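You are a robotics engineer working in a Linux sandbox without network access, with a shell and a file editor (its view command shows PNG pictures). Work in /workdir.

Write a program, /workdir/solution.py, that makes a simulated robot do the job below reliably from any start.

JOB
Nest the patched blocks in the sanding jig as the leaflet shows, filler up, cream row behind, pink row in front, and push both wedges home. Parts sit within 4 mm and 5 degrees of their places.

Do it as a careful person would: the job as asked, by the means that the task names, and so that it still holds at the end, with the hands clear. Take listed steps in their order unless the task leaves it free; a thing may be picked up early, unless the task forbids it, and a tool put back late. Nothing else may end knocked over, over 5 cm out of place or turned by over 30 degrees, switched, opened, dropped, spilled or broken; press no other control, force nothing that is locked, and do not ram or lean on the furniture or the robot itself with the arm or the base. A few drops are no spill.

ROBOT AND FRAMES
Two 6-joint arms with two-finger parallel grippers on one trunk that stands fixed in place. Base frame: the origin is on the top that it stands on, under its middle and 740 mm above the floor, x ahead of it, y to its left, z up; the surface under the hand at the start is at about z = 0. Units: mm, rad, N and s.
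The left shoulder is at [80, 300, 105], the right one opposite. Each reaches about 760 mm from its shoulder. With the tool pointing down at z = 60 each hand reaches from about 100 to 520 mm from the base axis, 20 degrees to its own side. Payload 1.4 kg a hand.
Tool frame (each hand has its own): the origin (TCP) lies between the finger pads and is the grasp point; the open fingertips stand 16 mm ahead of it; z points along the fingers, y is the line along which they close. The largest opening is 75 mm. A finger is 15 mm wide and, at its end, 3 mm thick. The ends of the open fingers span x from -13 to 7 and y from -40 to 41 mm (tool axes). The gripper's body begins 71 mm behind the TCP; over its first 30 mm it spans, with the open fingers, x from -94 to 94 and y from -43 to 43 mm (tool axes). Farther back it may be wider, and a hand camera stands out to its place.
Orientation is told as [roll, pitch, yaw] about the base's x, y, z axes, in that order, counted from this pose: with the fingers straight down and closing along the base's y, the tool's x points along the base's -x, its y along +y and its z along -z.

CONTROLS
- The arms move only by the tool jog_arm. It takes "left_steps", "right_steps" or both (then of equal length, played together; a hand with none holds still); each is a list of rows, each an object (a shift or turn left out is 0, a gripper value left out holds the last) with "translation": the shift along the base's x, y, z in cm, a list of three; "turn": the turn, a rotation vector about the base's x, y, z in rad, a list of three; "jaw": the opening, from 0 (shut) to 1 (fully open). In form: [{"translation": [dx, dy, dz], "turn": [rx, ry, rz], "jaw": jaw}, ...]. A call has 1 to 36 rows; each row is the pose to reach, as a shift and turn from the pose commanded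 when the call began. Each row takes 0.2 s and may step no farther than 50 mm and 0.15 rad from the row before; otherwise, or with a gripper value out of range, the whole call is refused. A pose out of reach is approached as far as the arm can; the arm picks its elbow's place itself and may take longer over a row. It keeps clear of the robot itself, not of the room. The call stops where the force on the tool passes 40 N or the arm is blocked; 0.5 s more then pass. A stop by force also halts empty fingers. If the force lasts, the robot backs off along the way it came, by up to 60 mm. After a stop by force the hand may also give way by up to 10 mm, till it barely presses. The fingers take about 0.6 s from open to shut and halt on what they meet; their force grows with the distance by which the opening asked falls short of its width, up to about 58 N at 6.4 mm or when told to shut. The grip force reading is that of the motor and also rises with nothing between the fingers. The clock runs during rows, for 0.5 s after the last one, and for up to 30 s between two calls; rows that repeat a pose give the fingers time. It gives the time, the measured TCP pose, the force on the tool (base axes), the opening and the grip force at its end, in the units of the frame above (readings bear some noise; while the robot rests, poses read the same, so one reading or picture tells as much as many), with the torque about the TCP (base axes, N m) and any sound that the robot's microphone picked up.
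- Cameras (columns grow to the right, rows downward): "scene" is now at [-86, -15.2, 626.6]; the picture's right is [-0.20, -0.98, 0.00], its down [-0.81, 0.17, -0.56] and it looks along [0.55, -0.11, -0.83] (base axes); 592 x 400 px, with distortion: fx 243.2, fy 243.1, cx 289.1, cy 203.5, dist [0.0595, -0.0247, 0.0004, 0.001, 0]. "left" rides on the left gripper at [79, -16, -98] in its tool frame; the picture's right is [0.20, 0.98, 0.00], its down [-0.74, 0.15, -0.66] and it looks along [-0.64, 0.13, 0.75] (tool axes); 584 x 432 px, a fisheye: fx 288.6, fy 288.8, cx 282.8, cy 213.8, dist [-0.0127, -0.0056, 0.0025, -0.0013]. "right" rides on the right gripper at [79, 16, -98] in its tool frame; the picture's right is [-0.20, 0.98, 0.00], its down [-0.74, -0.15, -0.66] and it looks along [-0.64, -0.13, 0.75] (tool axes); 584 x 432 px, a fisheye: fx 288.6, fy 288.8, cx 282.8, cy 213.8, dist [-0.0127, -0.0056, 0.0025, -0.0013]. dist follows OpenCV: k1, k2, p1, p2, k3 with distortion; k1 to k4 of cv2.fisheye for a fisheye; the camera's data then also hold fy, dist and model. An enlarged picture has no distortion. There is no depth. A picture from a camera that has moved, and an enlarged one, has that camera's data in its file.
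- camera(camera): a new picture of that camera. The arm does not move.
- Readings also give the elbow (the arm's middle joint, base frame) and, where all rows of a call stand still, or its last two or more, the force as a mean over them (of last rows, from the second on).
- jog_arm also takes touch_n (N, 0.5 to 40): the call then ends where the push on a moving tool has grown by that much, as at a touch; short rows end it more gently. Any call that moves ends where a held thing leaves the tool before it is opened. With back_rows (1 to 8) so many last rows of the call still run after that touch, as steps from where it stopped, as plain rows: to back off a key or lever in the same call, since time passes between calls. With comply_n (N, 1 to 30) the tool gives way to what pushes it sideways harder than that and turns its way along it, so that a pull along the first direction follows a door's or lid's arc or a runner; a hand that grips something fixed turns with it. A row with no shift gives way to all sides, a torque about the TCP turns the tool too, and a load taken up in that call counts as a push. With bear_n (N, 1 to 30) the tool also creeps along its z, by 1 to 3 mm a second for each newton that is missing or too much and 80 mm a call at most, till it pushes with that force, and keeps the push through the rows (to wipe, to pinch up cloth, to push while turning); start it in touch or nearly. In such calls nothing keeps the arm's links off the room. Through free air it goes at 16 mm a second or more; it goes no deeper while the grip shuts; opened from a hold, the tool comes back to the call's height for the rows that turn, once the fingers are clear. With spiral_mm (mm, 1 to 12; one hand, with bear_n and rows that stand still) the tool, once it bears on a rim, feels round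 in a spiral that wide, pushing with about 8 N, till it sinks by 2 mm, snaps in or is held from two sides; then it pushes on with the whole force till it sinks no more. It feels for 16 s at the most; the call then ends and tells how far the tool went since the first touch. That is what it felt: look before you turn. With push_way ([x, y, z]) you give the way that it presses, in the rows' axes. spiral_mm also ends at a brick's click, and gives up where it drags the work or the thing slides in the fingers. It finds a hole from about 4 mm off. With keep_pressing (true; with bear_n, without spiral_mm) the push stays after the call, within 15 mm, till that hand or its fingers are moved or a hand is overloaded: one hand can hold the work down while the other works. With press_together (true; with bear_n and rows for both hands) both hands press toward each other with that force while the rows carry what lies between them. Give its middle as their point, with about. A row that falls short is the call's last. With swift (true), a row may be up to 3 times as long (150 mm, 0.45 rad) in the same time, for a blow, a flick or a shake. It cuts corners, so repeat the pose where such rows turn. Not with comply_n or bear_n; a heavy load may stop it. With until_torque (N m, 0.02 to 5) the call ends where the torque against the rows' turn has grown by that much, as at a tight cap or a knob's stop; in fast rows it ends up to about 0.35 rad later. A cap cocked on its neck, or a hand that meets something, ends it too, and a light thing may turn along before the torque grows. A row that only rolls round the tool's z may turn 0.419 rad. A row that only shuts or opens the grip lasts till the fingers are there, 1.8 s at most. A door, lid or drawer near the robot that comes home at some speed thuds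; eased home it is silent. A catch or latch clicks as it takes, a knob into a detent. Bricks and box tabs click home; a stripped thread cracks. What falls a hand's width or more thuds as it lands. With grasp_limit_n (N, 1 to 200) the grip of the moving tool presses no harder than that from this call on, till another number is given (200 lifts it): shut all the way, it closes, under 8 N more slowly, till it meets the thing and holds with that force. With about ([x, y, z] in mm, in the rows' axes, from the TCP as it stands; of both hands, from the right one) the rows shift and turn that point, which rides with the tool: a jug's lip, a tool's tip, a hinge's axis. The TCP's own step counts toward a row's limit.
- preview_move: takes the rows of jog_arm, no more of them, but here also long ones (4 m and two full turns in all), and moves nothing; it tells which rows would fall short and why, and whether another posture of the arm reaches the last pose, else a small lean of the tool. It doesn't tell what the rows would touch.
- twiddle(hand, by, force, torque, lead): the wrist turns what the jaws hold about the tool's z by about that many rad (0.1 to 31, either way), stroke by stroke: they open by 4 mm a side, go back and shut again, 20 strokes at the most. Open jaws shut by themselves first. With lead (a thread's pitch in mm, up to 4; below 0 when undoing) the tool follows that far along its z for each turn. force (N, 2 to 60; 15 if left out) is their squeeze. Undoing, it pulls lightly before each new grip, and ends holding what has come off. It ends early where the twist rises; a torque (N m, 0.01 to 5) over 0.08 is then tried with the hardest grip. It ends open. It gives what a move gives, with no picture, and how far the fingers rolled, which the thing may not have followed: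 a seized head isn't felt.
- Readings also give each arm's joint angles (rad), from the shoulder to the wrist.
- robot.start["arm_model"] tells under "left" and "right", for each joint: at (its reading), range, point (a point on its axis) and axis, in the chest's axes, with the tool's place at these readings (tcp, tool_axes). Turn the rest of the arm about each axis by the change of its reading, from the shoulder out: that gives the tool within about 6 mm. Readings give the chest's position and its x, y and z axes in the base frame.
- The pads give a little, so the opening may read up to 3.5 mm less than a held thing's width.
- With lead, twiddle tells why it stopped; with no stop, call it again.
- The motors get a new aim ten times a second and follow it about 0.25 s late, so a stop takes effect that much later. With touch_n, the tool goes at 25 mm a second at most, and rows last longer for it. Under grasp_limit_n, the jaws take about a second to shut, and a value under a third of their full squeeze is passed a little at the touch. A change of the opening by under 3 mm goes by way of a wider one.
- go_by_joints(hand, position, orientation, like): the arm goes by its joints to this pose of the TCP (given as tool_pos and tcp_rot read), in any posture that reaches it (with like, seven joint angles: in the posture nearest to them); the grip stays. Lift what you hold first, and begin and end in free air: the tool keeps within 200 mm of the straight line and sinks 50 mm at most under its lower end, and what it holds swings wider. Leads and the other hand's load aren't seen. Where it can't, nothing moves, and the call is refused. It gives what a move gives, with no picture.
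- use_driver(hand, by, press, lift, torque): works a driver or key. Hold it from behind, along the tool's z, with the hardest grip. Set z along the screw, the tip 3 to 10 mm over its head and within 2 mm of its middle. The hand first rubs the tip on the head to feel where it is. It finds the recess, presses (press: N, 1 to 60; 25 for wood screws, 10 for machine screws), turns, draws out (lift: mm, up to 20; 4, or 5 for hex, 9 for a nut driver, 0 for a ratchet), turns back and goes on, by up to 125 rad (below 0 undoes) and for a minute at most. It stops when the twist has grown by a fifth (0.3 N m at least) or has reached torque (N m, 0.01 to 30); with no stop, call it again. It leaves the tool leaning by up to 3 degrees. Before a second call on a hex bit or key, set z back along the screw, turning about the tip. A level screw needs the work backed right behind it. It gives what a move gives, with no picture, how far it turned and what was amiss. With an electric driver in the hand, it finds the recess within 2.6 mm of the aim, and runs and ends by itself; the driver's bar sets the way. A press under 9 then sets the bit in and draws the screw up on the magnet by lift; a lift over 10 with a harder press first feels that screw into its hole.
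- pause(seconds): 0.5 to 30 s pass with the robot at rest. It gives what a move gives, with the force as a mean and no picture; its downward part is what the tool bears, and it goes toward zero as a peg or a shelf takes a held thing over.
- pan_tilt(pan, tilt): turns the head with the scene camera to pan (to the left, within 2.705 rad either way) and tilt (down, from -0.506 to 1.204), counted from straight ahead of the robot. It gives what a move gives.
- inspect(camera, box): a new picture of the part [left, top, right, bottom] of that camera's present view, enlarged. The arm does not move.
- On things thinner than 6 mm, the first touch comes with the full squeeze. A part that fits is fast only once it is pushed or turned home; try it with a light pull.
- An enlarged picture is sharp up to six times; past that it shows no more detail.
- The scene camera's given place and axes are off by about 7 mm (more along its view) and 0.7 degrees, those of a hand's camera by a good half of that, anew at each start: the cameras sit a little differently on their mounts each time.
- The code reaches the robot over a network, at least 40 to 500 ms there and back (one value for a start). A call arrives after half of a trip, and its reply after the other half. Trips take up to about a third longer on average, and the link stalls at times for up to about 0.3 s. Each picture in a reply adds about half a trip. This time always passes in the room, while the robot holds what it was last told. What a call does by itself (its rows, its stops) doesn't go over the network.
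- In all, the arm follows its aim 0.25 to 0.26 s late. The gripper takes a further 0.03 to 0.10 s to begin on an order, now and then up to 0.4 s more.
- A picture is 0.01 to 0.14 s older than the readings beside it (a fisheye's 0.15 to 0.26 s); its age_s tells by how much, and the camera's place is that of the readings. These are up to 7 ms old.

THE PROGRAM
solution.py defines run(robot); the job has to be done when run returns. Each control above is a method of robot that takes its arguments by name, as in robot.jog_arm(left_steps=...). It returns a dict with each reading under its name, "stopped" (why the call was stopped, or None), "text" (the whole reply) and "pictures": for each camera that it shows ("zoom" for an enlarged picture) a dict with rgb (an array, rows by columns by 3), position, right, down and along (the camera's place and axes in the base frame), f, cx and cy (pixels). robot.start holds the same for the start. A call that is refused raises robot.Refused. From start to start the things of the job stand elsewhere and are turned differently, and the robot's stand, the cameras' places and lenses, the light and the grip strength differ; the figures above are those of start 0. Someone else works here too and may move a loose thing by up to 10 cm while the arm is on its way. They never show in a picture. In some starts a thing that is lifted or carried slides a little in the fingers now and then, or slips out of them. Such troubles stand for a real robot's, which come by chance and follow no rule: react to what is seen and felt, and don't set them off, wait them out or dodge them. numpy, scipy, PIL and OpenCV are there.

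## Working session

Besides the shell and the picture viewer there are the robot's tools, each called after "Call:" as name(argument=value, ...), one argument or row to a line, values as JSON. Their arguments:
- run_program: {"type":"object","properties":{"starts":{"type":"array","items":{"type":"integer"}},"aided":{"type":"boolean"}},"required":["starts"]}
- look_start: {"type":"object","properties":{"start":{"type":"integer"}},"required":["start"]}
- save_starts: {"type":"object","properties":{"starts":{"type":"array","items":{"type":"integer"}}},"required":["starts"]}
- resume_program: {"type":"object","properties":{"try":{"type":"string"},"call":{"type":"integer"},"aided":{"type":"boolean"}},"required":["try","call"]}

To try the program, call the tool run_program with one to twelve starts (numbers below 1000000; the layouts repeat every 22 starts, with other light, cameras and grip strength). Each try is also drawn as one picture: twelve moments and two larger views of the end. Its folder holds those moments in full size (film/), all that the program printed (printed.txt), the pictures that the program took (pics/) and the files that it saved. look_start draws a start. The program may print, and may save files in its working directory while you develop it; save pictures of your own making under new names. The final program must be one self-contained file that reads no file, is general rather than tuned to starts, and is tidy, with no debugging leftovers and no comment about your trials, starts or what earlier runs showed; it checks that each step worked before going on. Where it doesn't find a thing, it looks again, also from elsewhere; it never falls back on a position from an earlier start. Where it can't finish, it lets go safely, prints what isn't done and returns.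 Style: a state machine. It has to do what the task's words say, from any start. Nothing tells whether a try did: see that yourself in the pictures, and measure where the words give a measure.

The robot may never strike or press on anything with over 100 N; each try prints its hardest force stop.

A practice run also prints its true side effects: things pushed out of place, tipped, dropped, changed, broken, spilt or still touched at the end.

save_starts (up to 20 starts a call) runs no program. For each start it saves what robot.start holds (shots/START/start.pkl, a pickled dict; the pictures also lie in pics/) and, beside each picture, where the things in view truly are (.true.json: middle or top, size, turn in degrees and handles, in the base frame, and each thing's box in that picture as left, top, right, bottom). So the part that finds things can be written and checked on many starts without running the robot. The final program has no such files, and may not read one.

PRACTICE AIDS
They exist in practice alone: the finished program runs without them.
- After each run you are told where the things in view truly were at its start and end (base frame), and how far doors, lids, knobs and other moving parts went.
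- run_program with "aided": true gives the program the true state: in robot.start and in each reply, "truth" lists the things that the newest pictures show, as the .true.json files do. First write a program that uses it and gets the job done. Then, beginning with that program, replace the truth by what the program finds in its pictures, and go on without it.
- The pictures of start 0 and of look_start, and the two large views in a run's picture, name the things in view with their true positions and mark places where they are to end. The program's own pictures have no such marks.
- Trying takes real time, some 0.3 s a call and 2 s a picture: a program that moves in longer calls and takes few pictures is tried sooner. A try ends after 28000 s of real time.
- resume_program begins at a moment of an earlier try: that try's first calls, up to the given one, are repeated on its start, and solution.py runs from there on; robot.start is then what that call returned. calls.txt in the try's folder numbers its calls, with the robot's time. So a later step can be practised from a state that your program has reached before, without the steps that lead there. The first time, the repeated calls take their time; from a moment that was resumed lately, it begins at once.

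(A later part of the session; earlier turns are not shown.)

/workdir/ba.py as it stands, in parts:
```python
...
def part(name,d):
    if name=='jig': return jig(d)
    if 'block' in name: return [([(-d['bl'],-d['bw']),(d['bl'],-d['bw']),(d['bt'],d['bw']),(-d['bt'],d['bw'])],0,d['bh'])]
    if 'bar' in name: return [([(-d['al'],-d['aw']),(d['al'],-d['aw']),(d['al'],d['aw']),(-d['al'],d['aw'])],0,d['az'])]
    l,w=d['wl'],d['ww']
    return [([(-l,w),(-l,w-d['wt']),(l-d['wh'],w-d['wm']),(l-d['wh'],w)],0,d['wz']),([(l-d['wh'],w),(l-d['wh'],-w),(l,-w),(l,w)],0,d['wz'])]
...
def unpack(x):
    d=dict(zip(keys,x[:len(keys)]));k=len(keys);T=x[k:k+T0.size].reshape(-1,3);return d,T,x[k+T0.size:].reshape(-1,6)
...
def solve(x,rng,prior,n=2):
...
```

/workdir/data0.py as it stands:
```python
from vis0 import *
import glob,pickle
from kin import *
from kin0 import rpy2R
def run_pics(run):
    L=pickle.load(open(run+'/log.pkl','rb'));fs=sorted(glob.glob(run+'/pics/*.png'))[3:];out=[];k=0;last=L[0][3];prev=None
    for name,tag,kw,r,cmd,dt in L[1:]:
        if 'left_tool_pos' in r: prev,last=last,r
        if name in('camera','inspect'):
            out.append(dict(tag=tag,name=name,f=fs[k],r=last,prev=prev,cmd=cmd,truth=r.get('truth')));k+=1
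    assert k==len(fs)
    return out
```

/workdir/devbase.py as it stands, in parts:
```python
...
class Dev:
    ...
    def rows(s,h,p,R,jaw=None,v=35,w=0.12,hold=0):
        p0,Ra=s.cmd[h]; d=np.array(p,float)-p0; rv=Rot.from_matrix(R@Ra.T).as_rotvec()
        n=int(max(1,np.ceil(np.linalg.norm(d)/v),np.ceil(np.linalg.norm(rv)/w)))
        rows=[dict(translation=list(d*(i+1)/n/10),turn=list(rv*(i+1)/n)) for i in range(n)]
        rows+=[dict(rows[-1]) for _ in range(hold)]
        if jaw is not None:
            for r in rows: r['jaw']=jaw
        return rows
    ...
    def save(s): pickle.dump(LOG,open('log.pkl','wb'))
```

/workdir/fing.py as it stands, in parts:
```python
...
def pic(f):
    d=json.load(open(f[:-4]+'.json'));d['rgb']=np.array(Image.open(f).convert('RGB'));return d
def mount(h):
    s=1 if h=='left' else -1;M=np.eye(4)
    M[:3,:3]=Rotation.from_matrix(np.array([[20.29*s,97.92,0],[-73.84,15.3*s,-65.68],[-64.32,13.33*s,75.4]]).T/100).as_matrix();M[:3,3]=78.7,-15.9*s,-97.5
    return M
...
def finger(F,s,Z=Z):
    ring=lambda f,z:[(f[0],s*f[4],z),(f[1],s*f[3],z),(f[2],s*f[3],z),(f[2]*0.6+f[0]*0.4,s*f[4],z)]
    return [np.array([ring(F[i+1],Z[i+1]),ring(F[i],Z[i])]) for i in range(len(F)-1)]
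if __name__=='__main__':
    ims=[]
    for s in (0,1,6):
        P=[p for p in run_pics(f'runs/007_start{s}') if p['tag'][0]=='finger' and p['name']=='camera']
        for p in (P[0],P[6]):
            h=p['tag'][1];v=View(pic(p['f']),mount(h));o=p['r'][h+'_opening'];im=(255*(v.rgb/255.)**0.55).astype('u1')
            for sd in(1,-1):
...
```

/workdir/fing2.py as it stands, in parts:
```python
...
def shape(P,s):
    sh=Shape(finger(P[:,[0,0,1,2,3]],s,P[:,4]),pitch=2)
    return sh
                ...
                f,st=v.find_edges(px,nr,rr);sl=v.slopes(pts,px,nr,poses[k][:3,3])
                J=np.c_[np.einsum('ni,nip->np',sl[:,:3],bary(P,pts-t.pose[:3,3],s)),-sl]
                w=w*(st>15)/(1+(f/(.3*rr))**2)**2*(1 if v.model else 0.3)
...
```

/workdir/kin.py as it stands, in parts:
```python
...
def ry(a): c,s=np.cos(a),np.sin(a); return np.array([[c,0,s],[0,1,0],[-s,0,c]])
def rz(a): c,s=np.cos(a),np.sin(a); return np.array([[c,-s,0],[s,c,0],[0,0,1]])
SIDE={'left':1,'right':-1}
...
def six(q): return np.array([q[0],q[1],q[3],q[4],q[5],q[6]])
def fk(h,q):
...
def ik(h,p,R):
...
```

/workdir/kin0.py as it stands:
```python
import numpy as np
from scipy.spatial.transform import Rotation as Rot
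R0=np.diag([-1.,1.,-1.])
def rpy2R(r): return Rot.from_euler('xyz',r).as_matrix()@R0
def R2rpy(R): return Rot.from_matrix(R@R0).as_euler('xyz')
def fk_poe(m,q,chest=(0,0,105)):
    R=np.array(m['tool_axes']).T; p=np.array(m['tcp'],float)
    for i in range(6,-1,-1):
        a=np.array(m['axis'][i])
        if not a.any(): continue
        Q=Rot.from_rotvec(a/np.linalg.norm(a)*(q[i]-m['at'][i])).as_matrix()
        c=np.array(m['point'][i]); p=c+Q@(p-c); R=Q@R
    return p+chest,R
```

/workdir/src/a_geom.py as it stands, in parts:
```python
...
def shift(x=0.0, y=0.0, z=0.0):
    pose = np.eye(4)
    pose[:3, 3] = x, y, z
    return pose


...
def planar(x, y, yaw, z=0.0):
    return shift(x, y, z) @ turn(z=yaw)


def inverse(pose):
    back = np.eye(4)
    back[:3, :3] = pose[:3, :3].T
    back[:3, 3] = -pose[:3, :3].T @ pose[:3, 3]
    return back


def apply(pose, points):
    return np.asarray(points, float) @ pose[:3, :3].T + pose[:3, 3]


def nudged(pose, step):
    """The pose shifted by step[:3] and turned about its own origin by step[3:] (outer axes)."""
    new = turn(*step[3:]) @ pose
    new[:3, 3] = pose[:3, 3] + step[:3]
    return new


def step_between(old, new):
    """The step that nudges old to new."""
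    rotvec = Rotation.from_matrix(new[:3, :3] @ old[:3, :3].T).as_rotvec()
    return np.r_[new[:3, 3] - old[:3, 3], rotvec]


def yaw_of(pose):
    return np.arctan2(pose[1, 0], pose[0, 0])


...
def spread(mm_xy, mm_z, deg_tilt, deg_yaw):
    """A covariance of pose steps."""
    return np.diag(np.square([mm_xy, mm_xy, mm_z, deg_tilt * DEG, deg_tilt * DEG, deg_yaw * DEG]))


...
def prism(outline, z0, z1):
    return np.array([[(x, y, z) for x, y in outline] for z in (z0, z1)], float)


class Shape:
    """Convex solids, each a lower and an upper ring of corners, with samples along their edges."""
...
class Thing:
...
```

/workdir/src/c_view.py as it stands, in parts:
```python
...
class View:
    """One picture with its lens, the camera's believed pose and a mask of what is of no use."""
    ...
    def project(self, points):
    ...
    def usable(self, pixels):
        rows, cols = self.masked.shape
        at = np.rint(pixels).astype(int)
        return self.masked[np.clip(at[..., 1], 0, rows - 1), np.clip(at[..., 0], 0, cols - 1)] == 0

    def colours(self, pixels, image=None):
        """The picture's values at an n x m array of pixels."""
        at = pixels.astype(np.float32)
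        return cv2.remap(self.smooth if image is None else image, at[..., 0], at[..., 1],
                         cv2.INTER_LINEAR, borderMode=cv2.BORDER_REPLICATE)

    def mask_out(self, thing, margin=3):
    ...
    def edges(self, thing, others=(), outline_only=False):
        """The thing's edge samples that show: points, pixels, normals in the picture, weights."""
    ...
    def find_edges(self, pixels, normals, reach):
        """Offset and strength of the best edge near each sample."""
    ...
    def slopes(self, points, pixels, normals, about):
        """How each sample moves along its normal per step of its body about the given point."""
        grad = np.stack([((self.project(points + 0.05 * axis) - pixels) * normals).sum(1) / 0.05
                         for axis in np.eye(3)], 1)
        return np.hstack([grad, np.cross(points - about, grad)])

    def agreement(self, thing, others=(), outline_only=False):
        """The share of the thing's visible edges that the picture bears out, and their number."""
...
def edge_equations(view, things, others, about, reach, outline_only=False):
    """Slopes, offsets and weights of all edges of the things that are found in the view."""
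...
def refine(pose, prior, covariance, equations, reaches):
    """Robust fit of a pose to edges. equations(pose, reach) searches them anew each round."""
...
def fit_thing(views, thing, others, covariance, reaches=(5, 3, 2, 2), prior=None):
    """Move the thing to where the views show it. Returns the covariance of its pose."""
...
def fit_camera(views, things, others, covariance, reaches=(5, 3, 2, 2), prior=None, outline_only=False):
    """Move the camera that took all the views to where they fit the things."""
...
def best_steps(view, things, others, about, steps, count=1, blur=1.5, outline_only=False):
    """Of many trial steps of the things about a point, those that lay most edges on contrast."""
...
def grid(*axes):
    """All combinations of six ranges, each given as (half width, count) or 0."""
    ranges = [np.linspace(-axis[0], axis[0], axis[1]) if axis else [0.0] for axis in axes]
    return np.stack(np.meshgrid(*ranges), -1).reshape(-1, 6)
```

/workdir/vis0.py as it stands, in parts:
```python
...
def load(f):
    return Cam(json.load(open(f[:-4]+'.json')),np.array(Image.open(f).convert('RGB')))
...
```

View /workdir/v/a.png

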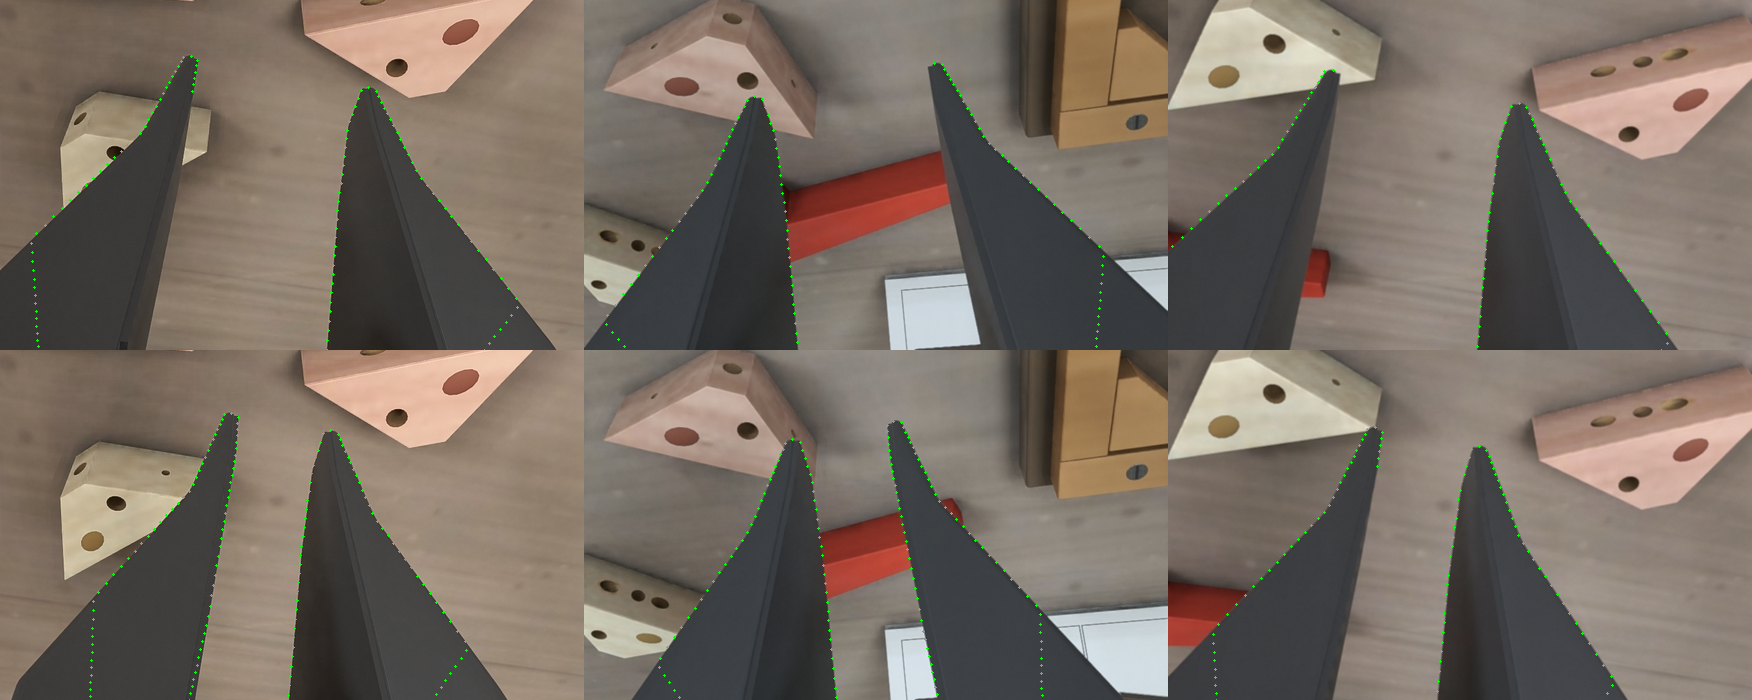

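```bash
cd /workdir; cat > hv.py <<'E'
from fing import *
import ba,kin
from kin0 import rpy2R
D=dict(ba.D0);D.update(ba.unpack(pickle.load(open('ba0.pkl','rb')))[0])
def mk(name):
    pr=[prism(*p) for p in ba.part(name,D)]
    return Shape(pr[1:],plain=pr[:1]) if name=='jig' else Shape(pr)
SH={n:mk(n) for n in('jig','block','bar','wedge')}
FP=np.array([[5.9,-5.05,0.1,2.87,16],[6.,-17.5,0.07,5.32,2.05],[6.2,-29.8,0.9,7.6,-11.5],[6.4,-54.65,2.56,18.96,-39.3]])
FS={s:Shape(finger(FP[:,[0,0,1,2,3]],s,FP[:,4]),pitch=2) for s in(1,-1)}
for sh in FS.values(): sh.weights=np.where(sh.points[:,2]>-38,1.,0)
BODY=Shape([prism(box(-90,8,-64,64),-140,-56)]);BASE=Shape([prism(box(-55,7,-13,13),-60,-38)])
def fingers(o): return [Thing('f',FS[s],shift(0,s*o/2,0)) for s in(1,-1)]
def handview(p,h,M):
    v=View(pic(p['f']),M);o=p['r'][h+'_opening']
    for t in fingers(o)+[Thing('b',BODY,np.eye(4))]+[Thing('b',BASE,shift(0,s*(o/2+14),0)) for s in(1,-1)]: v.mask_out(t,4)
    return v
def draw(v,T,others=None):
    im=v.rgb.copy();im[v.masked>0]=im[v.masked>0]//2+np.array([0,0,80],'u1')
    for t in T:
        for u in v.edges(t,T)[1]: 
            x,y=np.rint(u).astype(int);im[y,x]=(0,255,0)
    return im
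def truth_things(run):
    L=pickle.load(open(run+'/log.pkl','rb'));d={}
    for l in L:
        for t in l[3].get('truth') or []:
            if t['name']!='leaflet': d[tuple(t['centre'])]=t
    return [Thing(t['name'],SH[t['name'].split()[-1]],planar(*t['centre'][:2],t['yaw']*DEG)) for t in d.values()]
if __name__=='__main__':
  out={};ims=[]
  for s in(0,1,6):
    run=f'runs/007_start{s}';P=run_pics(run);T=truth_things(run)
    V=[View(pic(p['f'])) for p in P if p['tag']=='survey']
    st=best_steps(V[0],T,T,V[0].pose[:3,3],grid(0,0,(15,5),(.03,15),(.03,15),(.03,15)),blur=1)[0]
    for v in V: v.pose=nudged(v.told,-st)
    fit_camera(V[:1],T,T,spread(10,10,2,2),(2,2,2));V[1].pose=V[0].pose
    fit_camera(V[1:],T,T,spread(10,10,2,2),(6,4,3,2,2));V[0].pose=V[1].pose
    print('scene err',step_between(V[1].told,V[1].pose)*[1,1,1,57.3,57.3,57.3])
    J=Thing('jig',SH['jig'],planar({0:483,1:475,6:470}[s],{0:-40,1:-50,6:-30}[s],0))
    for rg in(30,6):
        J.pose=nudged(J.pose,best_steps(V[0],[J],T,J.pose[:3,3],grid((rg,21),(rg,21),0,0,0,(rg/300,11)),blur=1)[0])
    fit_thing(V[1:],J,T,spread(10,.001,.001,3),(8,5,3,2,2));print('jig',J.pose[:2,3],yaw_of(J.pose)/DEG,[round(v.agreement(J,T)[0],2) for v in V])
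    for t in T: fit_thing(V[1:],t,T+[J],spread(1,.001,.001,1),(3,2))
    T=[J]+T;out[s]=dict(things=[(t.kind,t.pose) for t in T],scene=V[1].pose,views=[])
    for h in('left','right'):
        F=[(View(pic(p['f']),mount(h)),p['r'][h+'_opening']) for p in P if p['tag']==('finger',h) and p['name']=='camera']
        v,o=F[0];M=nudged(v.pose,-best_steps(v,fingers(o),fingers(o),np.zeros(3),grid((12,17),(9,13),(12,17),0,0,0),outline_only=True)[0])
        def eq(pose,reach):
            parts=[]
            for v,o in F: v.pose=pose;parts.append(edge_equations(v,fingers(o),fingers(o),pose[:3,3],reach,True))
            a,b,c=(np.concatenate(c) for c in zip(*parts));return -a,b,c
        M,_=refine(M,mount(h),spread(4,4,.3,.3),eq,(5,3,2,2))
        out[s][h]=M
        for p in P:
            if p['tag']!=('view',h):continue
            v=handview(p,h,M);tool=v.told@inverse(mount(h));v.pose=tool@M;pri=v.pose
            best=None
            for st in best_steps(v,T,T,v.pose[:3,3],grid(0,0,0,(.12,25),(.12,25),(.12,25)),count=3,blur=2.5):
                v.pose=nudged(pri,-st);C=fit_camera([v],T,T,spread(15,15,5,5),(10,8,6,4,3,2,2),prior=pri)
                a=[v.agreement(t,T) for t in T];sc=sum(x*n for x,n in a)/sum(n for x,n in a)
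                if best is None or sc>best[0]:best=(sc,v.pose,C)
            v.pose=best[1]
            out[s]['views'].append(dict(h=h,p=p,cam=v.pose,C=best[2],score=best[0],tool=tool))
            if len(out[s]['views'])%26 in(1,): ims.append(draw(v,T))
        W=[w for w in out[s]['views'] if w['h']==h]
        E=np.array([step_between(w['tool'],w['cam']@inverse(M))*[1,1,1,57.3,57.3,57.3] for w in W])
        print(h,np.array([w['score'] for w in W]),'\n',E.mean(0),E.std(0))
  pickle.dump(out,open('hv.pkl','wb'))
  Image.fromarray(np.vstack([np.hstack(ims[0::2]),np.hstack(ims[1::2])])).save('v/a.png')
E
time python3 hv.py
```

```text
scene err [-1.78 -0.84  4.35 -0.28 -0.1   0.26]
jig [483.13 -40.34] -0.0017104613299010424 [0.87, 0.99, 1.0, 0.99, 1.0, 0.0, 0.0]
left [0.86 0.76 0.88 0.82 0.76 0.82 0.91 0.96 0.75 0.89 0.9  0.83 0.9  0.75 0.78 0.82 0.8  0.89 0.79 0.83 0.79 0.89 0.81 0.78 0.86 0.8 ] 
 [ 0.22  2.94 -1.12  1.    0.39  0.92] [1.   1.32 1.17 0.34 0.42 0.16]
right [0.87 0.71 0.92 0.84 0.92 0.83 0.82 0.86 0.77 0.73 0.74 0.85 0.87 0.82 0.78 0.82 0.74 0.72 0.82 0.91 0.83 0.91 0.91 0.73 0.87 0.84] 
 [ 1.44  2.66  1.07 -0.73 -2.45  1.83] [1.41 1.56 1.23 0.49 0.45 0.23]
scene err [6.53 4.   6.43 0.33 0.44 0.36]
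jig [482.74 -40.34] -0.008385650982606829 [0.9, 0.99, 0.0, 1.0, 0.0, 0.98, 0.0]
left [0.83 0.71 0.83 0.87 0.79 0.77 0.9  0.95 0.64 0.87 0.91 0.81 0.83 0.67 0.69 0.78 0.75 0.87 0.73 0.81 0.78 0.88 0.78 0.76 0.83 0.73] 
 [-0.42  0.02 -1.45 -0.39 -0.21  0.93] [1.24 0.96 1.02 0.39 0.37 0.23]
right [0.84 0.72 0.94 0.85 0.91 0.85 0.81 0.87 0.8  0.76 0.64 0.85 0.88 0.87 0.78 0.86 0.76 0.74 0.78 0.89 0.85 0.92 0.93 0.76 0.89 0.84] 
 [-2.48 -0.53 -1.2   2.15  0.36 -2.07] [1.16 2.61 1.16 0.55 0.84 0.45]
scene err [ 0.62 -3.99  2.04  0.52 -0.52  0.67]
jig [483.02 -40.1 ] 0.052731179430054204 [0.85, 0.0, 0.0, 1.0, 1.0, 0.99, 0.0]
left [0.81 0.72 0.86 0.8  0.8  0.81 0.92 0.97 0.62 0.9  0.87 0.83 0.84 0.74 0.6  0.79 0.83 0.89 0.75 0.82 0.79 0.86 0.8  0.82 0.85 0.75] 
 [-0.46  3.36 -2.55 -0.95  2.6   0.01] [1.63 2.95 1.08 0.8  0.47 0.3 ]
right [0.87 0.78 0.95 0.85 0.89 0.82 0.83 0.88 0.8  0.76 0.71 0.87 0.86 0.83 0.76 0.8  0.75 0.75 0.84 0.93 0.87 0.92 0.93 0.8  0.9  0.85] 
 [ 1.8   0.72 -1.37  0.61 -0.1   4.26] [1.8  1.58 1.21 0.93 0.76 0.21]
real	6m23.091s
user	6m3.551s
sys	0m59.283s
```

View /workdir/v/a.png

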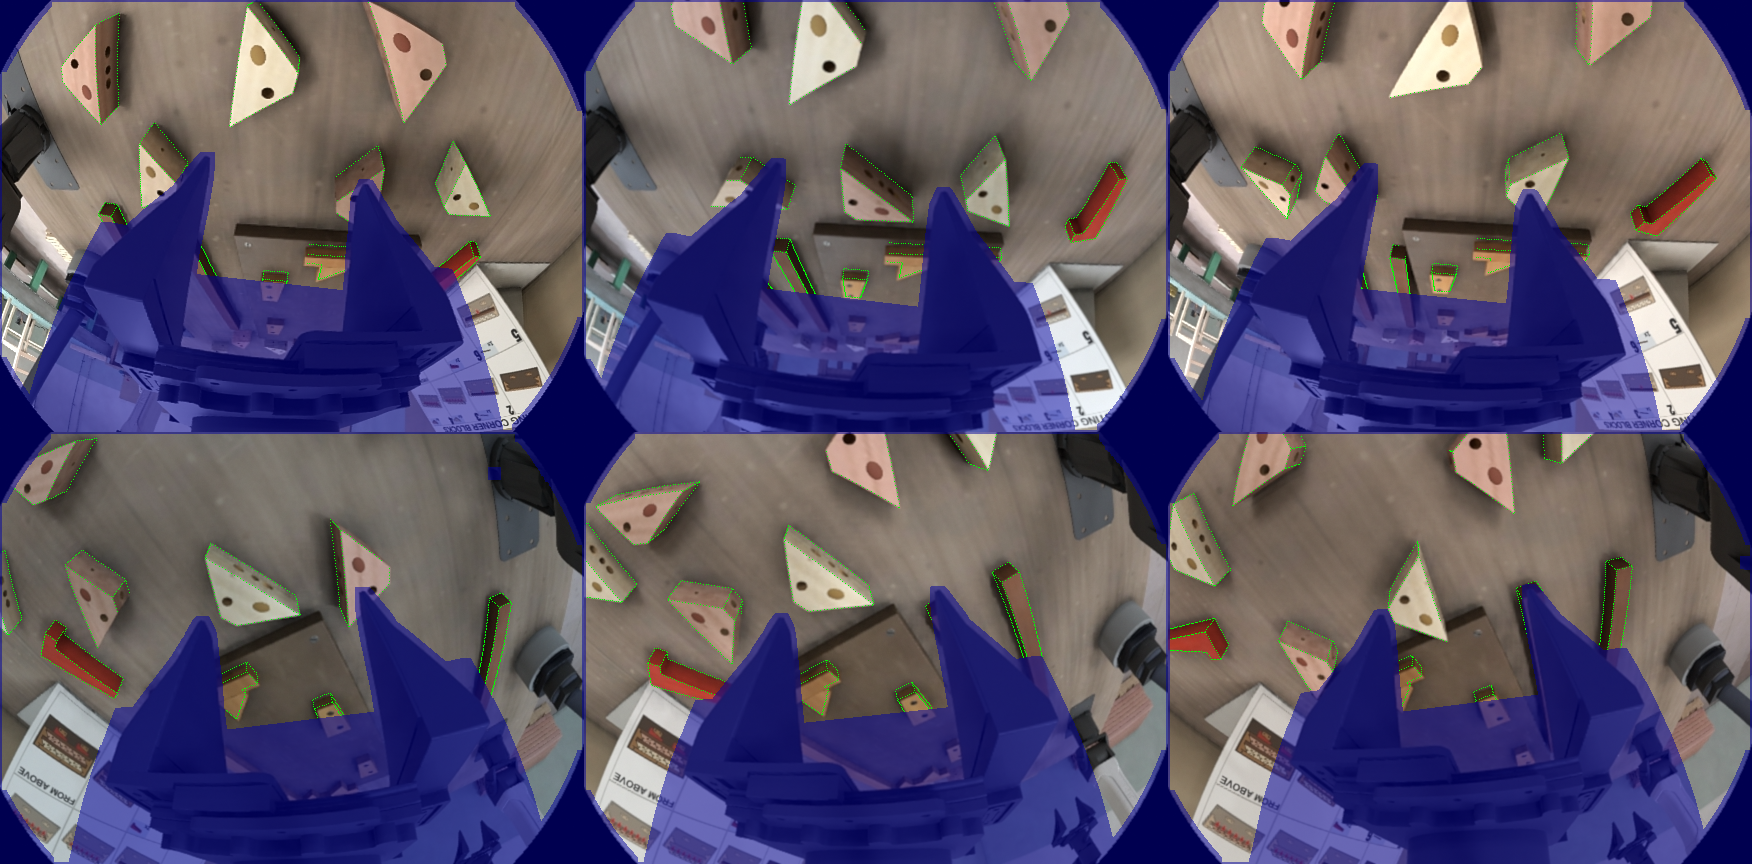

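```bash
cd /workdir; cat > ba2.py <<'E'
from hv import *
import vis0
out=pickle.load(open('hv.pkl','rb'))
keys=list(ba.D0);Dv=np.array([D[k] for k in keys]);nD=len(keys)
import hv
hv.BODY=Shape([prism(box(-90,12,-50,50),-140,-62)])
names=['jig','block','bar','wedge']
def corners(d,n): 
    pr=[prism(*p) for p in ba.part(n,d)]
    return np.concatenate([p.reshape(-1,3) for p in pr]),pr
def deriv(n,pts,d):
    C,pr=corners(d,n);dC=np.stack([corners({**d,k:d[k]+1},n)[0]-C for k in keys],-1);E=[];o=0
    for p in pr:
        m=p.shape[1]
        if not(n=='jig' and o==0):
            for i in range(m):j=(i+1)%m;E+=[(o+i,o+j),(o+m+i,o+m+j),(o+i,o+m+i)]
        o+=2*m
    E=np.array(E);A,B=C[E[:,0]],C[E[:,1]]
    t=np.clip(((pts[:,None]-A)*(B-A)).sum(2)/((B-A)**2).sum(1),0,1);e=np.linalg.norm(A+(B-A)*t[...,None]-pts[:,None],axis=2).argmin(1);t=t[np.arange(len(e)),e]
    return dC[E[e,0]]*(1-t)[:,None,None]+dC[E[e,1]]*t[:,None,None]
from scipy.spatial import cKDTree
data={}
for s in out:
    P=run_pics(f'runs/007_start{s}')
    data[s]=dict(T=[[k,p] for k,p in out[s]['things']],cams=[[out[s]['scene'],[View(pic(p['f'])) for p in P if p['tag']=='survey'][1:]]]+[[w['cam'],[handview(w['p'],w['h'],out[s][w['h']])]] for w in out[s]['views']],T0=[out[s]['things'][0][1]]+[t.pose for t in truth_things(f'runs/007_start{s}')])
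for it in range(3):
    d=dict(zip(keys,Dv));hv.D.update(d);SH={n:mk(n) for n in names};DER={n:deriv(n,SH[n].points,d) for n in names};KD={n:cKDTree(SH[n].points) for n in names}
    HH=np.eye(nD)/4;bb=np.zeros(nD);keep={};allr=[]
    for s,dt in data.items():
        T=[Thing(k.split()[-1],SH[k.split()[-1]],p) for k,p in dt['T']];n=nD+3*len(T)+6*len(dt['cams']);H=np.zeros((n,n));b=np.zeros(n)
        for ci,(pose,V) in enumerate(dt['cams']):
            for v in V:
                v.pose=pose
                for ti,t in enumerate(T):
                    pts,px,nr,w=v.edges(t,T)
                    if len(pts)<3:continue
                    f,st=v.find_edges(px,nr,2);sl=v.slopes(pts,px,nr,t.pose[:3,3]);sc=v.slopes(pts,px,nr,pose[:3,3])
                    idx=KD[t.kind].query(apply(inverse(t.pose),pts))[1]
                    J=np.c_[np.einsum('ni,nip->np',sl[:,:3]@t.pose[:3,:3],DER[t.kind][idx]),sl[:,[0,1,5]],-sc]
                    w=w*np.clip((st-3)/12,0,1)/(1+(f/.5)**2)**2*(np.linalg.norm(sl[:,:3],axis=1)>0.7)
                    ix=np.r_[np.arange(nD),nD+3*ti+np.arange(3),nD+3*len(T)+6*ci+np.arange(6)]
                    H[np.ix_(ix,ix)]+=J.T@(J*w[:,None]);b[ix]+=J.T@(w*f);allr+=list(f[w>0])
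        for ti,t in enumerate(T):
            j=nD+3*ti+np.arange(3);k=np.array([1,1,1e4])*(30 if ti else 1e-3);H[j,j]+=k;b[j]-=k*step_between(dt['T0'][ti],t.pose)[[0,1,5]]
        j=np.arange(nD+3*len(T),n);H[j,j]+=1e-2
        Hi=np.linalg.inv(H[nD:,nD:]);HH+=H[:nD,:nD]-H[:nD,nD:]@Hi@H[nD:,:nD];bb+=b[:nD]-H[:nD,nD:]@Hi@b[nD:];keep[s]=(Hi,H[nD:,:nD],b[nD:])
    x=np.linalg.solve(HH,bb);Dv=Dv+x
    for s,dt in data.items():
        Hi,C,b=keep[s];y=Hi@(b-C@x);nt=len(dt['T'])
        for ti in range(nt): e=y[3*ti:3*ti+3];dt['T'][ti][1]=nudged(dt['T'][ti][1],np.array([e[0],e[1],0,0,0,e[2]]))
        for ci,c in enumerate(dt['cams']): c[0]=nudged(c[0],y[3*nt+6*ci:3*nt+6*ci+6])
    print(np.median(np.abs(allr)),{k:round(float(v),2) for k,v in zip(keys,Dv)},[dt['T'][0][1][:2,3] for dt in data.values()],flush=True)
for s,dt in data.items():
    for w,c in zip(out[s]['views'],dt['cams'][1:]): w['cam']=c[0]
    out[s]['things']=dt['T'];out[s]['scene']=dt['cams'][0][0]
pickle.dump(out,open('hv2.pkl','wb'))
E
export OMP_NUM_THREADS=1 OPENBLAS_NUM_THREADS=1; time python3 ba2.py
cat > cal.py <<'E'
from hv import *
out=pickle.load(open('hv2.pkl','rb'))
def FK(h,q):
    p,R=kin.fk(h,q);T=np.eye(4);T[:3,:3]=R;T[:3,3]=p;return T
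def jac(h,q):
    T=FK(h,q);return np.stack([step_between(T,FK(h,q+np.eye(6)[i]*1e-5))/1e-5 for i in range(6)],1)
U=np.array([1,1,1,57.3,57.3,57.3])
for s in out:
  for h in('left','right'):
    W=[w for w in out[s]['views'] if w['h']==h];M=out[s][h];rows=[];E=[]
    for w in W:
        q=kin.six(w['p']['r'][h+'_joint angles']);J=jac(h,q);T=w['tool'];R=T[:3,:3]
        e=step_between(T,w['cam']@inverse(M));E.append(e)
        qp=kin.six(w['p']['prev'][h+'_joint angles'])
        B=np.zeros((6,6));B[:3,:3]=R;B[3:,3:]=R
        rows.append(dict(off=J,tool=B,base=np.eye(6),back=J*np.sign(q-qp),gain=J*(q-q.mean()*0),grav=J[:,1:5]*J[2,1:5]/300,sin=np.c_[J*np.sin(q),J*np.cos(q)]))
    E=np.array(E);print(s,h)
    for model in(['off'],['tool'],['off','tool'],['off','tool','back'],['off','tool','grav'],['off','tool','gain'],['off','tool','grav','back'],['off','tool','grav','back','gain']):
        Wt=U*[1,1,1,5,5,5]
        A=np.concatenate([np.hstack([r[k] for k in model])*Wt[:,None] for r in rows]);b=(E*Wt).ravel()
        x=np.linalg.solve(A.T@A+np.diag(np.where(np.abs(A).max(0)>3,1/0.05**2,1/25)*.2),A.T@b);res=(b-A@x).reshape(-1,6)/Wt*U
        print('  ','+'.join(model).ljust(26),res.std(0))
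        if model==['off','tool','grav','back']: print('        ',x[:6]*57.3,x[6:12]*U,x[12:16]*57.3,x[16:]*57.3)
E
python3 cal.py
```

```text
0.25061357021331787 {'tb': 16.1, 'hf': 12.81, 'ht': 12.82, 'hc': 12.88, 'fw': 20.03, 'Yo': 190.49, 'Yi': 172.43, 'rl': 107.28, 't0': 2.37, 't1': 34.03, 't2': 58.42, 't3': 90.35, 'la': 165.54, 'lb': 134.65, 'ra': 134.66, 'rb': 165.66, 'cf': 158.75, 'cl': 127.82, 'cr': 137.85, 'c1l': 125.21, 'c1r': 65.36, 'c2l': -45.25, 'c2r': -105.13, 'bY': 194.42, 'bB': 24.0, 'bF': 196.58, 'bl': 41.78, 'bt': 7.05, 'bw': 17.89, 'bh': 29.84, 'wl': 49.82, 'wt': 11.83, 'wh': 15.6, 'wm': 25.61, 'ww': 18.73, 'wz': 22.59, 'al': 170.73, 'aw': 9.82, 'az': 18.94} [array([481.92, -40.25]), array([481.65, -40.28]), array([481.82, -40.06])]
0.18787871301174164 {'tb': 17.28, 'hf': 12.69, 'ht': 12.76, 'hc': 12.85, 'fw': 20.01, 'Yo': 190.14, 'Yi': 172.2, 'rl': 107.07, 't0': 2.5, 't1': 34.02, 't2': 58.33, 't3': 90.26, 'la': 165.14, 'lb': 134.34, 'ra': 134.38, 'rb': 165.35, 'cf': 158.46, 'cl': 127.6, 'cr': 137.62, 'c1l': 125.02, 'c1r': 65.19, 'c2l': -45.07, 'c2r': -104.94, 'bY': 194.42, 'bB': 24.0, 'bF': 196.58, 'bl': 41.79, 'bt': 7.03, 'bw': 17.91, 'bh': 29.83, 'wl': 49.83, 'wt': 11.84, 'wh': 15.6, 'wm': 25.6, 'ww': 18.79, 'wz': 22.53, 'al': 170.7, 'aw': 9.78, 'az': 18.86} [array([480.87, -40.2 ]), array([480.62, -40.23]), array([480.78, -40.01])]
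0.15250353515148163 {'tb': 17.8, 'hf': 12.67, 'ht': 12.75, 'hc': 12.84, 'fw': 19.98, 'Yo': 189.96, 'Yi': 172.09, 'rl': 106.99, 't0': 2.54, 't1': 33.99, 't2': 58.29, 't3': 90.2, 'la': 164.91, 'lb': 134.19, 'ra': 134.22, 'rb': 165.18, 'cf': 158.31, 'cl': 127.48, 'cr': 137.5, 'c1l': 124.95, 'c1r': 65.09, 'c2l': -45.01, 'c2r': -104.9, 'bY': 194.42, 'bB': 24.0, 'bF': 196.58, 'bl': 41.79, 'bt': 7.02, 'bw': 17.92, 'bh': 29.82, 'wl': 49.84, 'wt': 11.84, 'wh': 15.61, 'wm': 25.6, 'ww': 18.81, 'wz': 22.51, 'al': 170.68, 'aw': 9.76, 'az': 18.84} [array([480.37, -40.19]), array([480.14, -40.22]), array([480.29, -40.01])]
0 left
   off                        [0.78 1.19 0.64 0.27 0.16 0.12]
   tool                       [1.38 1.2  0.67 0.39 0.62 0.14]
   off+tool                   [0.58 0.74 0.67 0.19 0.11 0.12]
   off+tool+back              [0.58 0.56 0.67 0.16 0.09 0.11]
   off+tool+grav              [0.45 0.71 0.56 0.13 0.11 0.12]
   off+tool+gain              [0.56 0.66 0.62 0.15 0.12 0.12]
   off+tool+grav+back         [0.48 0.57 0.57 0.13 0.1  0.11]
         [ 0.11  0.67 -0.73  0.49  0.9   0.38] [-0.05  0.83 -1.22 -0.09 -0.25 -0.58] [ 0.18 -0.82 -0.27 -1.98] [-0.06  0.01 -0.   -0.04 -0.03 -0.06]
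   off+tool+grav+back+gain    [0.43 0.54 0.54 0.13 0.09 0.11]
0 right
   off                        [1.4  1.53 1.52 0.38 0.19 0.09]
   tool                       [2.02 2.18 1.11 1.1  0.58 0.19]
   off+tool                   [1.42 1.22 1.05 0.26 0.17 0.08]
   off+tool+back              [1.4  1.22 0.88 0.24 0.16 0.07]
   off+tool+grav              [1.29 1.28 0.65 0.21 0.14 0.08]
   off+tool+gain              [1.2  1.12 0.65 0.22 0.14 0.1 ]
   off+tool+grav+back         [1.31 1.21 0.64 0.2  0.13 0.07]
         [ 1.2  -1.7   1.26 -1.38  1.52 -0.39] [ 1.08  1.49  0.59  0.39 -0.18 -0.51] [-0.88  0.95 -0.51 -2.33] [ 0.04 -0.02  0.03 -0.01 -0.04 -0.06]
   off+tool+grav+back+gain    [1.16 1.11 0.68 0.2  0.13 0.08]
1 left
   off                        [0.68 0.71 0.97 0.43 0.16 0.2 ]
   tool                       [0.7  0.87 0.75 0.31 0.2  0.22]
   off+tool                   [0.44 0.59 0.79 0.3  0.13 0.21]
   off+tool+back              [0.46 0.54 0.77 0.26 0.12 0.17]
   off+tool+grav              [0.36 0.51 0.79 0.23 0.11 0.21]
   off+tool+gain              [0.43 0.52 0.82 0.24 0.14 0.18]
   off+tool+grav+back         [0.41 0.52 0.77 0.22 0.11 0.17]
         [-0.03 -0.44  0.27 -0.28 -0.24 -0.48] [ 0.88 -0.66  0.22 -0.26 -0.34 -1.39] [-0.28 -0.05 -0.73 -2.74] [ 0.02  0.03  0.03 -0.04 -0.05 -0.12]
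   off+tool+grav+back+gain    [0.39 0.49 0.77 0.22 0.1  0.16]
1 right
   off                        [1.37 0.67 1.82 0.51 0.16 0.17]
   tool                       [1.3  1.65 1.23 0.6  1.2  0.29]
   off+tool                   [1.02 0.52 1.37 0.39 0.15 0.19]
   off+tool+back              [0.96 0.57 1.31 0.34 0.16 0.15]
   off+tool+grav              [0.88 0.52 1.11 0.27 0.16 0.19]
   off+tool+gain              [0.7  0.46 1.11 0.28 0.16 0.2 ]
   off+tool+grav+back         [0.82 0.55 1.09 0.27 0.15 0.15]
         [-0.95 -1.35  0.98 -0.34 -2.29  1.28] [ 1.65 -0.4   0.51  0.43 -0.28 -0.06] [-0.79  0.41 -1.82 -2.36] [ 0.05  0.    0.03 -0.02 -0.06 -0.12]
   off+tool+grav+back+gain    [0.56 0.5  1.07 0.25 0.14 0.15]
6 left
   off                        [1.04 2.35 1.24 0.22 0.18 0.13]
   tool                       [1.26 2.91 1.08 1.51 0.67 0.28]
   off+tool                   [0.95 1.53 1.12 0.19 0.17 0.13]
   off+tool+back              [0.87 1.44 1.13 0.17 0.13 0.11]
   off+tool+grav              [0.76 1.55 0.92 0.14 0.14 0.14]
   off+tool+gain              [0.83 1.38 1.   0.17 0.14 0.13]
   off+tool+grav+back         [0.75 1.47 0.91 0.14 0.13 0.11]
         [-1.08  1.24 -2.01  1.95 -2.16 -2.22] [-0.37  1.99  1.58 -0.07 -0.03 -1.29] [ 0.42 -1.43 -0.25 -1.86] [-0.04  0.05  0.   -0.09 -0.04 -0.08]
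   off+tool+grav+back+gain    [0.66 1.32 0.93 0.15 0.12 0.12]
6 right
   off                        [0.71 1.   1.3  0.49 0.17 0.13]
   tool                       [2.04 1.15 1.34 0.6  0.55 0.18]
   off+tool                   [0.65 0.68 1.21 0.41 0.14 0.16]
   off+tool+back              [0.61 0.72 1.22 0.37 0.14 0.15]
   off+tool+grav              [0.61 0.61 1.15 0.3  0.13 0.16]
   off+tool+gain              [0.71 0.59 1.21 0.31 0.12 0.17]
   off+tool+grav+back         [0.6  0.62 1.13 0.3  0.12 0.14]
         [-0.05 -0.31 -0.31  0.17 -1.18 -1.67] [ 0.42 -1.7   0.51  0.43  0.03 -2.73] [-0.65 -0.03 -1.   -2.98] [ 0.   -0.04  0.01 -0.03 -0.02 -0.07]
   off+tool+grav+back+gain    [0.67 0.61 1.13 0.29 0.11 0.13]
real	0m57.285s
user	0m55.350s
sys	0m1.603s
```

```bash
cd /workdir; export OMP_NUM_THREADS=1 OPENBLAS_NUM_THREADS=1; cat > cal2.py <<'E'
from hv import *
out=pickle.load(open('hv2.pkl','rb'))
def FK(h,q):
    p,R=kin.fk(h,q);T=np.eye(4);T[:3,:3]=R;T[:3,3]=p;return T
def jac(h,q):
    T=FK(h,q);return np.stack([step_between(T,FK(h,q+np.eye(6)[i]*1e-5))/1e-5 for i in range(6)],1)
U=np.array([1,1,1,57.3,57.3,57.3])
def feats(h,q,qp,qc,T):
    J=jac(h,q);R=T[:3,:3];B=np.zeros((6,6));B[:3,:3]=R;B[3:,3:]=R
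    com=R@[-25,0,-95];g=(J[:3]+np.cross(J[3:].T,com).T)[2]
    p=T[:3,3]-[60,300*kin.SIDE[h],0];Ba=np.eye(6);Ba[:3,3:]=np.cross(np.eye(3),p).T
    A=kin.rz(-kin.SIDE[h]*q[0]);z=np.zeros(3)
    links=np.array([np.r_[A@kin.ry(q[1])[:,2],z],np.r_[A@kin.ry(q[1]+q[2]-.24)[:,2],z],np.r_[A[:,0],z],np.r_[A[:,1],z]]).T
    def rot(ax,c): return np.r_[np.cross(ax,p+[0,0,0]-c),ax]
    side=np.array([rot(A[:,0],np.array([0,0,105])),rot(A@kin.ry(q[1])[:,2],np.array([0,0,105])),rot(A@kin.ry(q[1]+q[2])[:,2],A@kin.ry(q[1])[:,2]*264+[0,0,105])]).T
    return dict(off=J*.03,tool=B/U*[1,1,1,.5,.5,.5],base=Ba/U*[1,1,1,.2,.2,.2],back=J*np.sign(q-qp)*.002,gain=J*(q-[-.3,.4,1.4,1.2,1.57,0])*.01,grav=J*g/[1,300,300,100,100,100]*.01,
      gsign=J[:,3:]*np.tanh(g[3:]/3)*.005,links=links,side=side*.004,lag=J*(qc-q)*1.,sin=np.c_[J*np.sin(q),J*np.cos(q)]*.01,sin2=np.c_[J*np.sin(2*q),J*np.cos(2*q)]*.005),g
sets=[]
for s in out:
  for h in('left','right'):
    W=[w for w in out[s]['views'] if w['h']==h];M=out[s][h];rows=[];E=[];E2=[];G=[];Q=[]
    for w in W:
        r=w['p']['r'];q=kin.six(r[h+'_joint angles']);T=w['tool'];qt=kin.ik(h,T[:3,3],T[:3,:3])
        true=shift(0,0,1.2)@w['cam']@inverse(M)
        E.append(step_between(T,true));E2.append(step_between(FK(h,q),true))
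        f,g=feats(h,q,kin.six(w['p']['prev'][h+'_joint angles']),kin.ik(h,*w['p']['cmd'][h]),T);rows.append(f);G.append(g);Q.append((q,kin.ik(h,true[:3,3],true[:3,:3])-q))
    sets.append((rows,np.array(E),np.array(E2),np.array(G),np.array(Q)))
def loo(model,k=1):
    R=[]
    for st in sets:
        Wt=U*[1,1,1,5,5,5]/.5;A=np.array([np.hstack([r[m] for m in model])*Wt[:,None] for r in st[0]]);b=st[k]*Wt
        for i in range(len(A)):
            m=np.arange(len(A))!=i;a=A[m].reshape(-1,A.shape[2]);x=np.linalg.solve(a.T@a+np.eye(a.shape[1]),a.T@b[m].ravel());R.append((b[i]-A[i]@x)/Wt*U)
    return np.sqrt(np.mean(np.square(R),0))
if __name__=='__main__':
    print(loo(['off']),loo(['off'],2))
    model=['off']
    for step in range(7):
        c={m:loo(model+[m],2) for m in sets[0][0][0] if m not in model};m=min(c,key=lambda m:np.sum((c[m]*[1,1,1,5,5,5])**2));model.append(m);print(model,c[m],loo(model,1))
    import matplotlib;matplotlib.use('Agg');import matplotlib.pyplot as plt
E
python3 cal2.py 2>&1 | tail -12
```

```text
['off', 'base'] [0.65 0.97 0.48 0.16 0.16 0.14] [0.62 0.99 0.46 0.17 0.15 0.14]
['off', 'base', 'grav'] [0.54 0.81 0.41 0.12 0.14 0.14] [0.55 0.81 0.37 0.11 0.12 0.14]
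['off', 'base', 'grav', 'tool'] [0.52 0.78 0.39 0.1  0.13 0.14] [0.49 0.78 0.35 0.1  0.1  0.14]
['off', 'base', 'grav', 'tool', 'back'] [0.54 0.77 0.38 0.1  0.12 0.12] [0.48 0.77 0.36 0.09 0.1  0.12]
['off', 'base', 'grav', 'tool', 'back', 'side'] [0.54 0.77 0.39 0.1  0.12 0.12] [0.49 0.77 0.37 0.09 0.1  0.12]
['off', 'base', 'grav', 'tool', 'back', 'side', 'links'] [0.55 0.79 0.38 0.1  0.12 0.12] [0.49 0.78 0.36 0.09 0.1  0.12]
['off', 'base', 'grav', 'tool', 'back', 'side', 'links', 'gsign'] [0.54 0.79 0.38 0.1  0.13 0.13] [0.48 0.78 0.36 0.09 0.1  0.13]
Traceback (most recent call last):
  File "/workdir/cal2.py", line 40, in <module>
    import matplotlib;matplotlib.use('Agg');import matplotlib.pyplot as plt
    ^^^^^^^^^^^^^^^^^
ModuleNotFoundError: No module named 'matplotlib'
```

```bash
cd /workdir; export OMP_NUM_THREADS=1 OPENBLAS_NUM_THREADS=1; cat > m1.py <<'E'
from hv import *
out=pickle.load(open('hv2.pkl','rb'))
tiles=[]
for s in (0,1):
    V=[View(pic(p['f']),out[s]['scene']) for p in run_pics(f'runs/007_start{s}') if p['tag']=='survey'][1:]
    for k,T in out[s]['things']:
        if 'block' not in k: continue
        X,Y=np.meshgrid(np.arange(-45,45,.25),np.arange(20,-20,-.25));P=apply(T,np.stack([X,Y,X*0+29.83],-1))
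        for v in V:
            u=v.project(P)
            if v.usable(u).all(): tiles.append(v.colours(u));break
print(len(tiles))
m=np.mean([t/np.median(t[60:120,150:210]) for t in tiles],0).mean(2)
for x0,y0,nm in((10,3,'hole'),(-14,-5,'filler')):
    r=m[int((20-y0-11)*4):int((20-y0+10)*4),int((x0+45-12)*4):int((x0+45+12)*4)]
    mk=(r<(r.min()+1)/2).astype('u1');n,l,st,ce=cv2.connectedComponentsWithStats(mk);k=l[r.shape[0]//2,r.shape[1]//2]
    print(nm,ce[k,0]/4+x0-12,y0+11-ce[k,1]/4,st[k,2:4]/8)
A=np.vstack([np.hstack(tiles[i:i+4]) for i in(0,4,8)]).astype('u1')
im=np.array(Image.open('runs/006_start0/pics/003_zoom.png').convert('RGB'))
# fence outer corners, cleat front corners (jig X,Y)
src=np.array([[136,441],[326,429],[506,417],[194,230],[238,228.5],[408,223],[449,221.5]],'f4')
dst=np.array([[10.5,-160],[10.5,0],[10.5,160],[-148,-92],[-148,-58],[-148,78],[-148,112]],'f4')
H,_=cv2.findHomography(src,np.c_[(200-dst[:,1])*3.6,(30-dst[:,0])*3.6]);B=cv2.warpPerspective(im,H,(1440,720),flags=cv2.INTER_CUBIC)
for k in range(6):
  for X0 in(-18,-74):
    y=124.25-49.7*k;sg=-1 if k%2==0 else 1
    cv2.polylines(B,[np.array([[(200-(y+a))*3.6,(30-(X0+sg*b))*3.6] for a,b in((-42,-18),(42,-18),(7,18),(-7,18))]).astype('i4')],True,(0,255,255))
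for y in(125,-45):
    yc=y-60+31
    cv2.polylines(B,[np.array([[(200-(yc-a))*3.6,(30-(-131+b))*3.6] for a,b in((-50,19),(-50,7),(34,-7),(34,-19),(50,-19),(50,19))]).astype('i4')],True,(0,255,255))
Image.fromarray(np.vstack([A,B])).save('v/a.png')
E
python3 m1.py
```

```text
21
hole 10.52058432934927 3.0159362549800797 [3.88 3.88]
filler -12.9832295988935 -6.979944674965422 [6.38 4.62]
```

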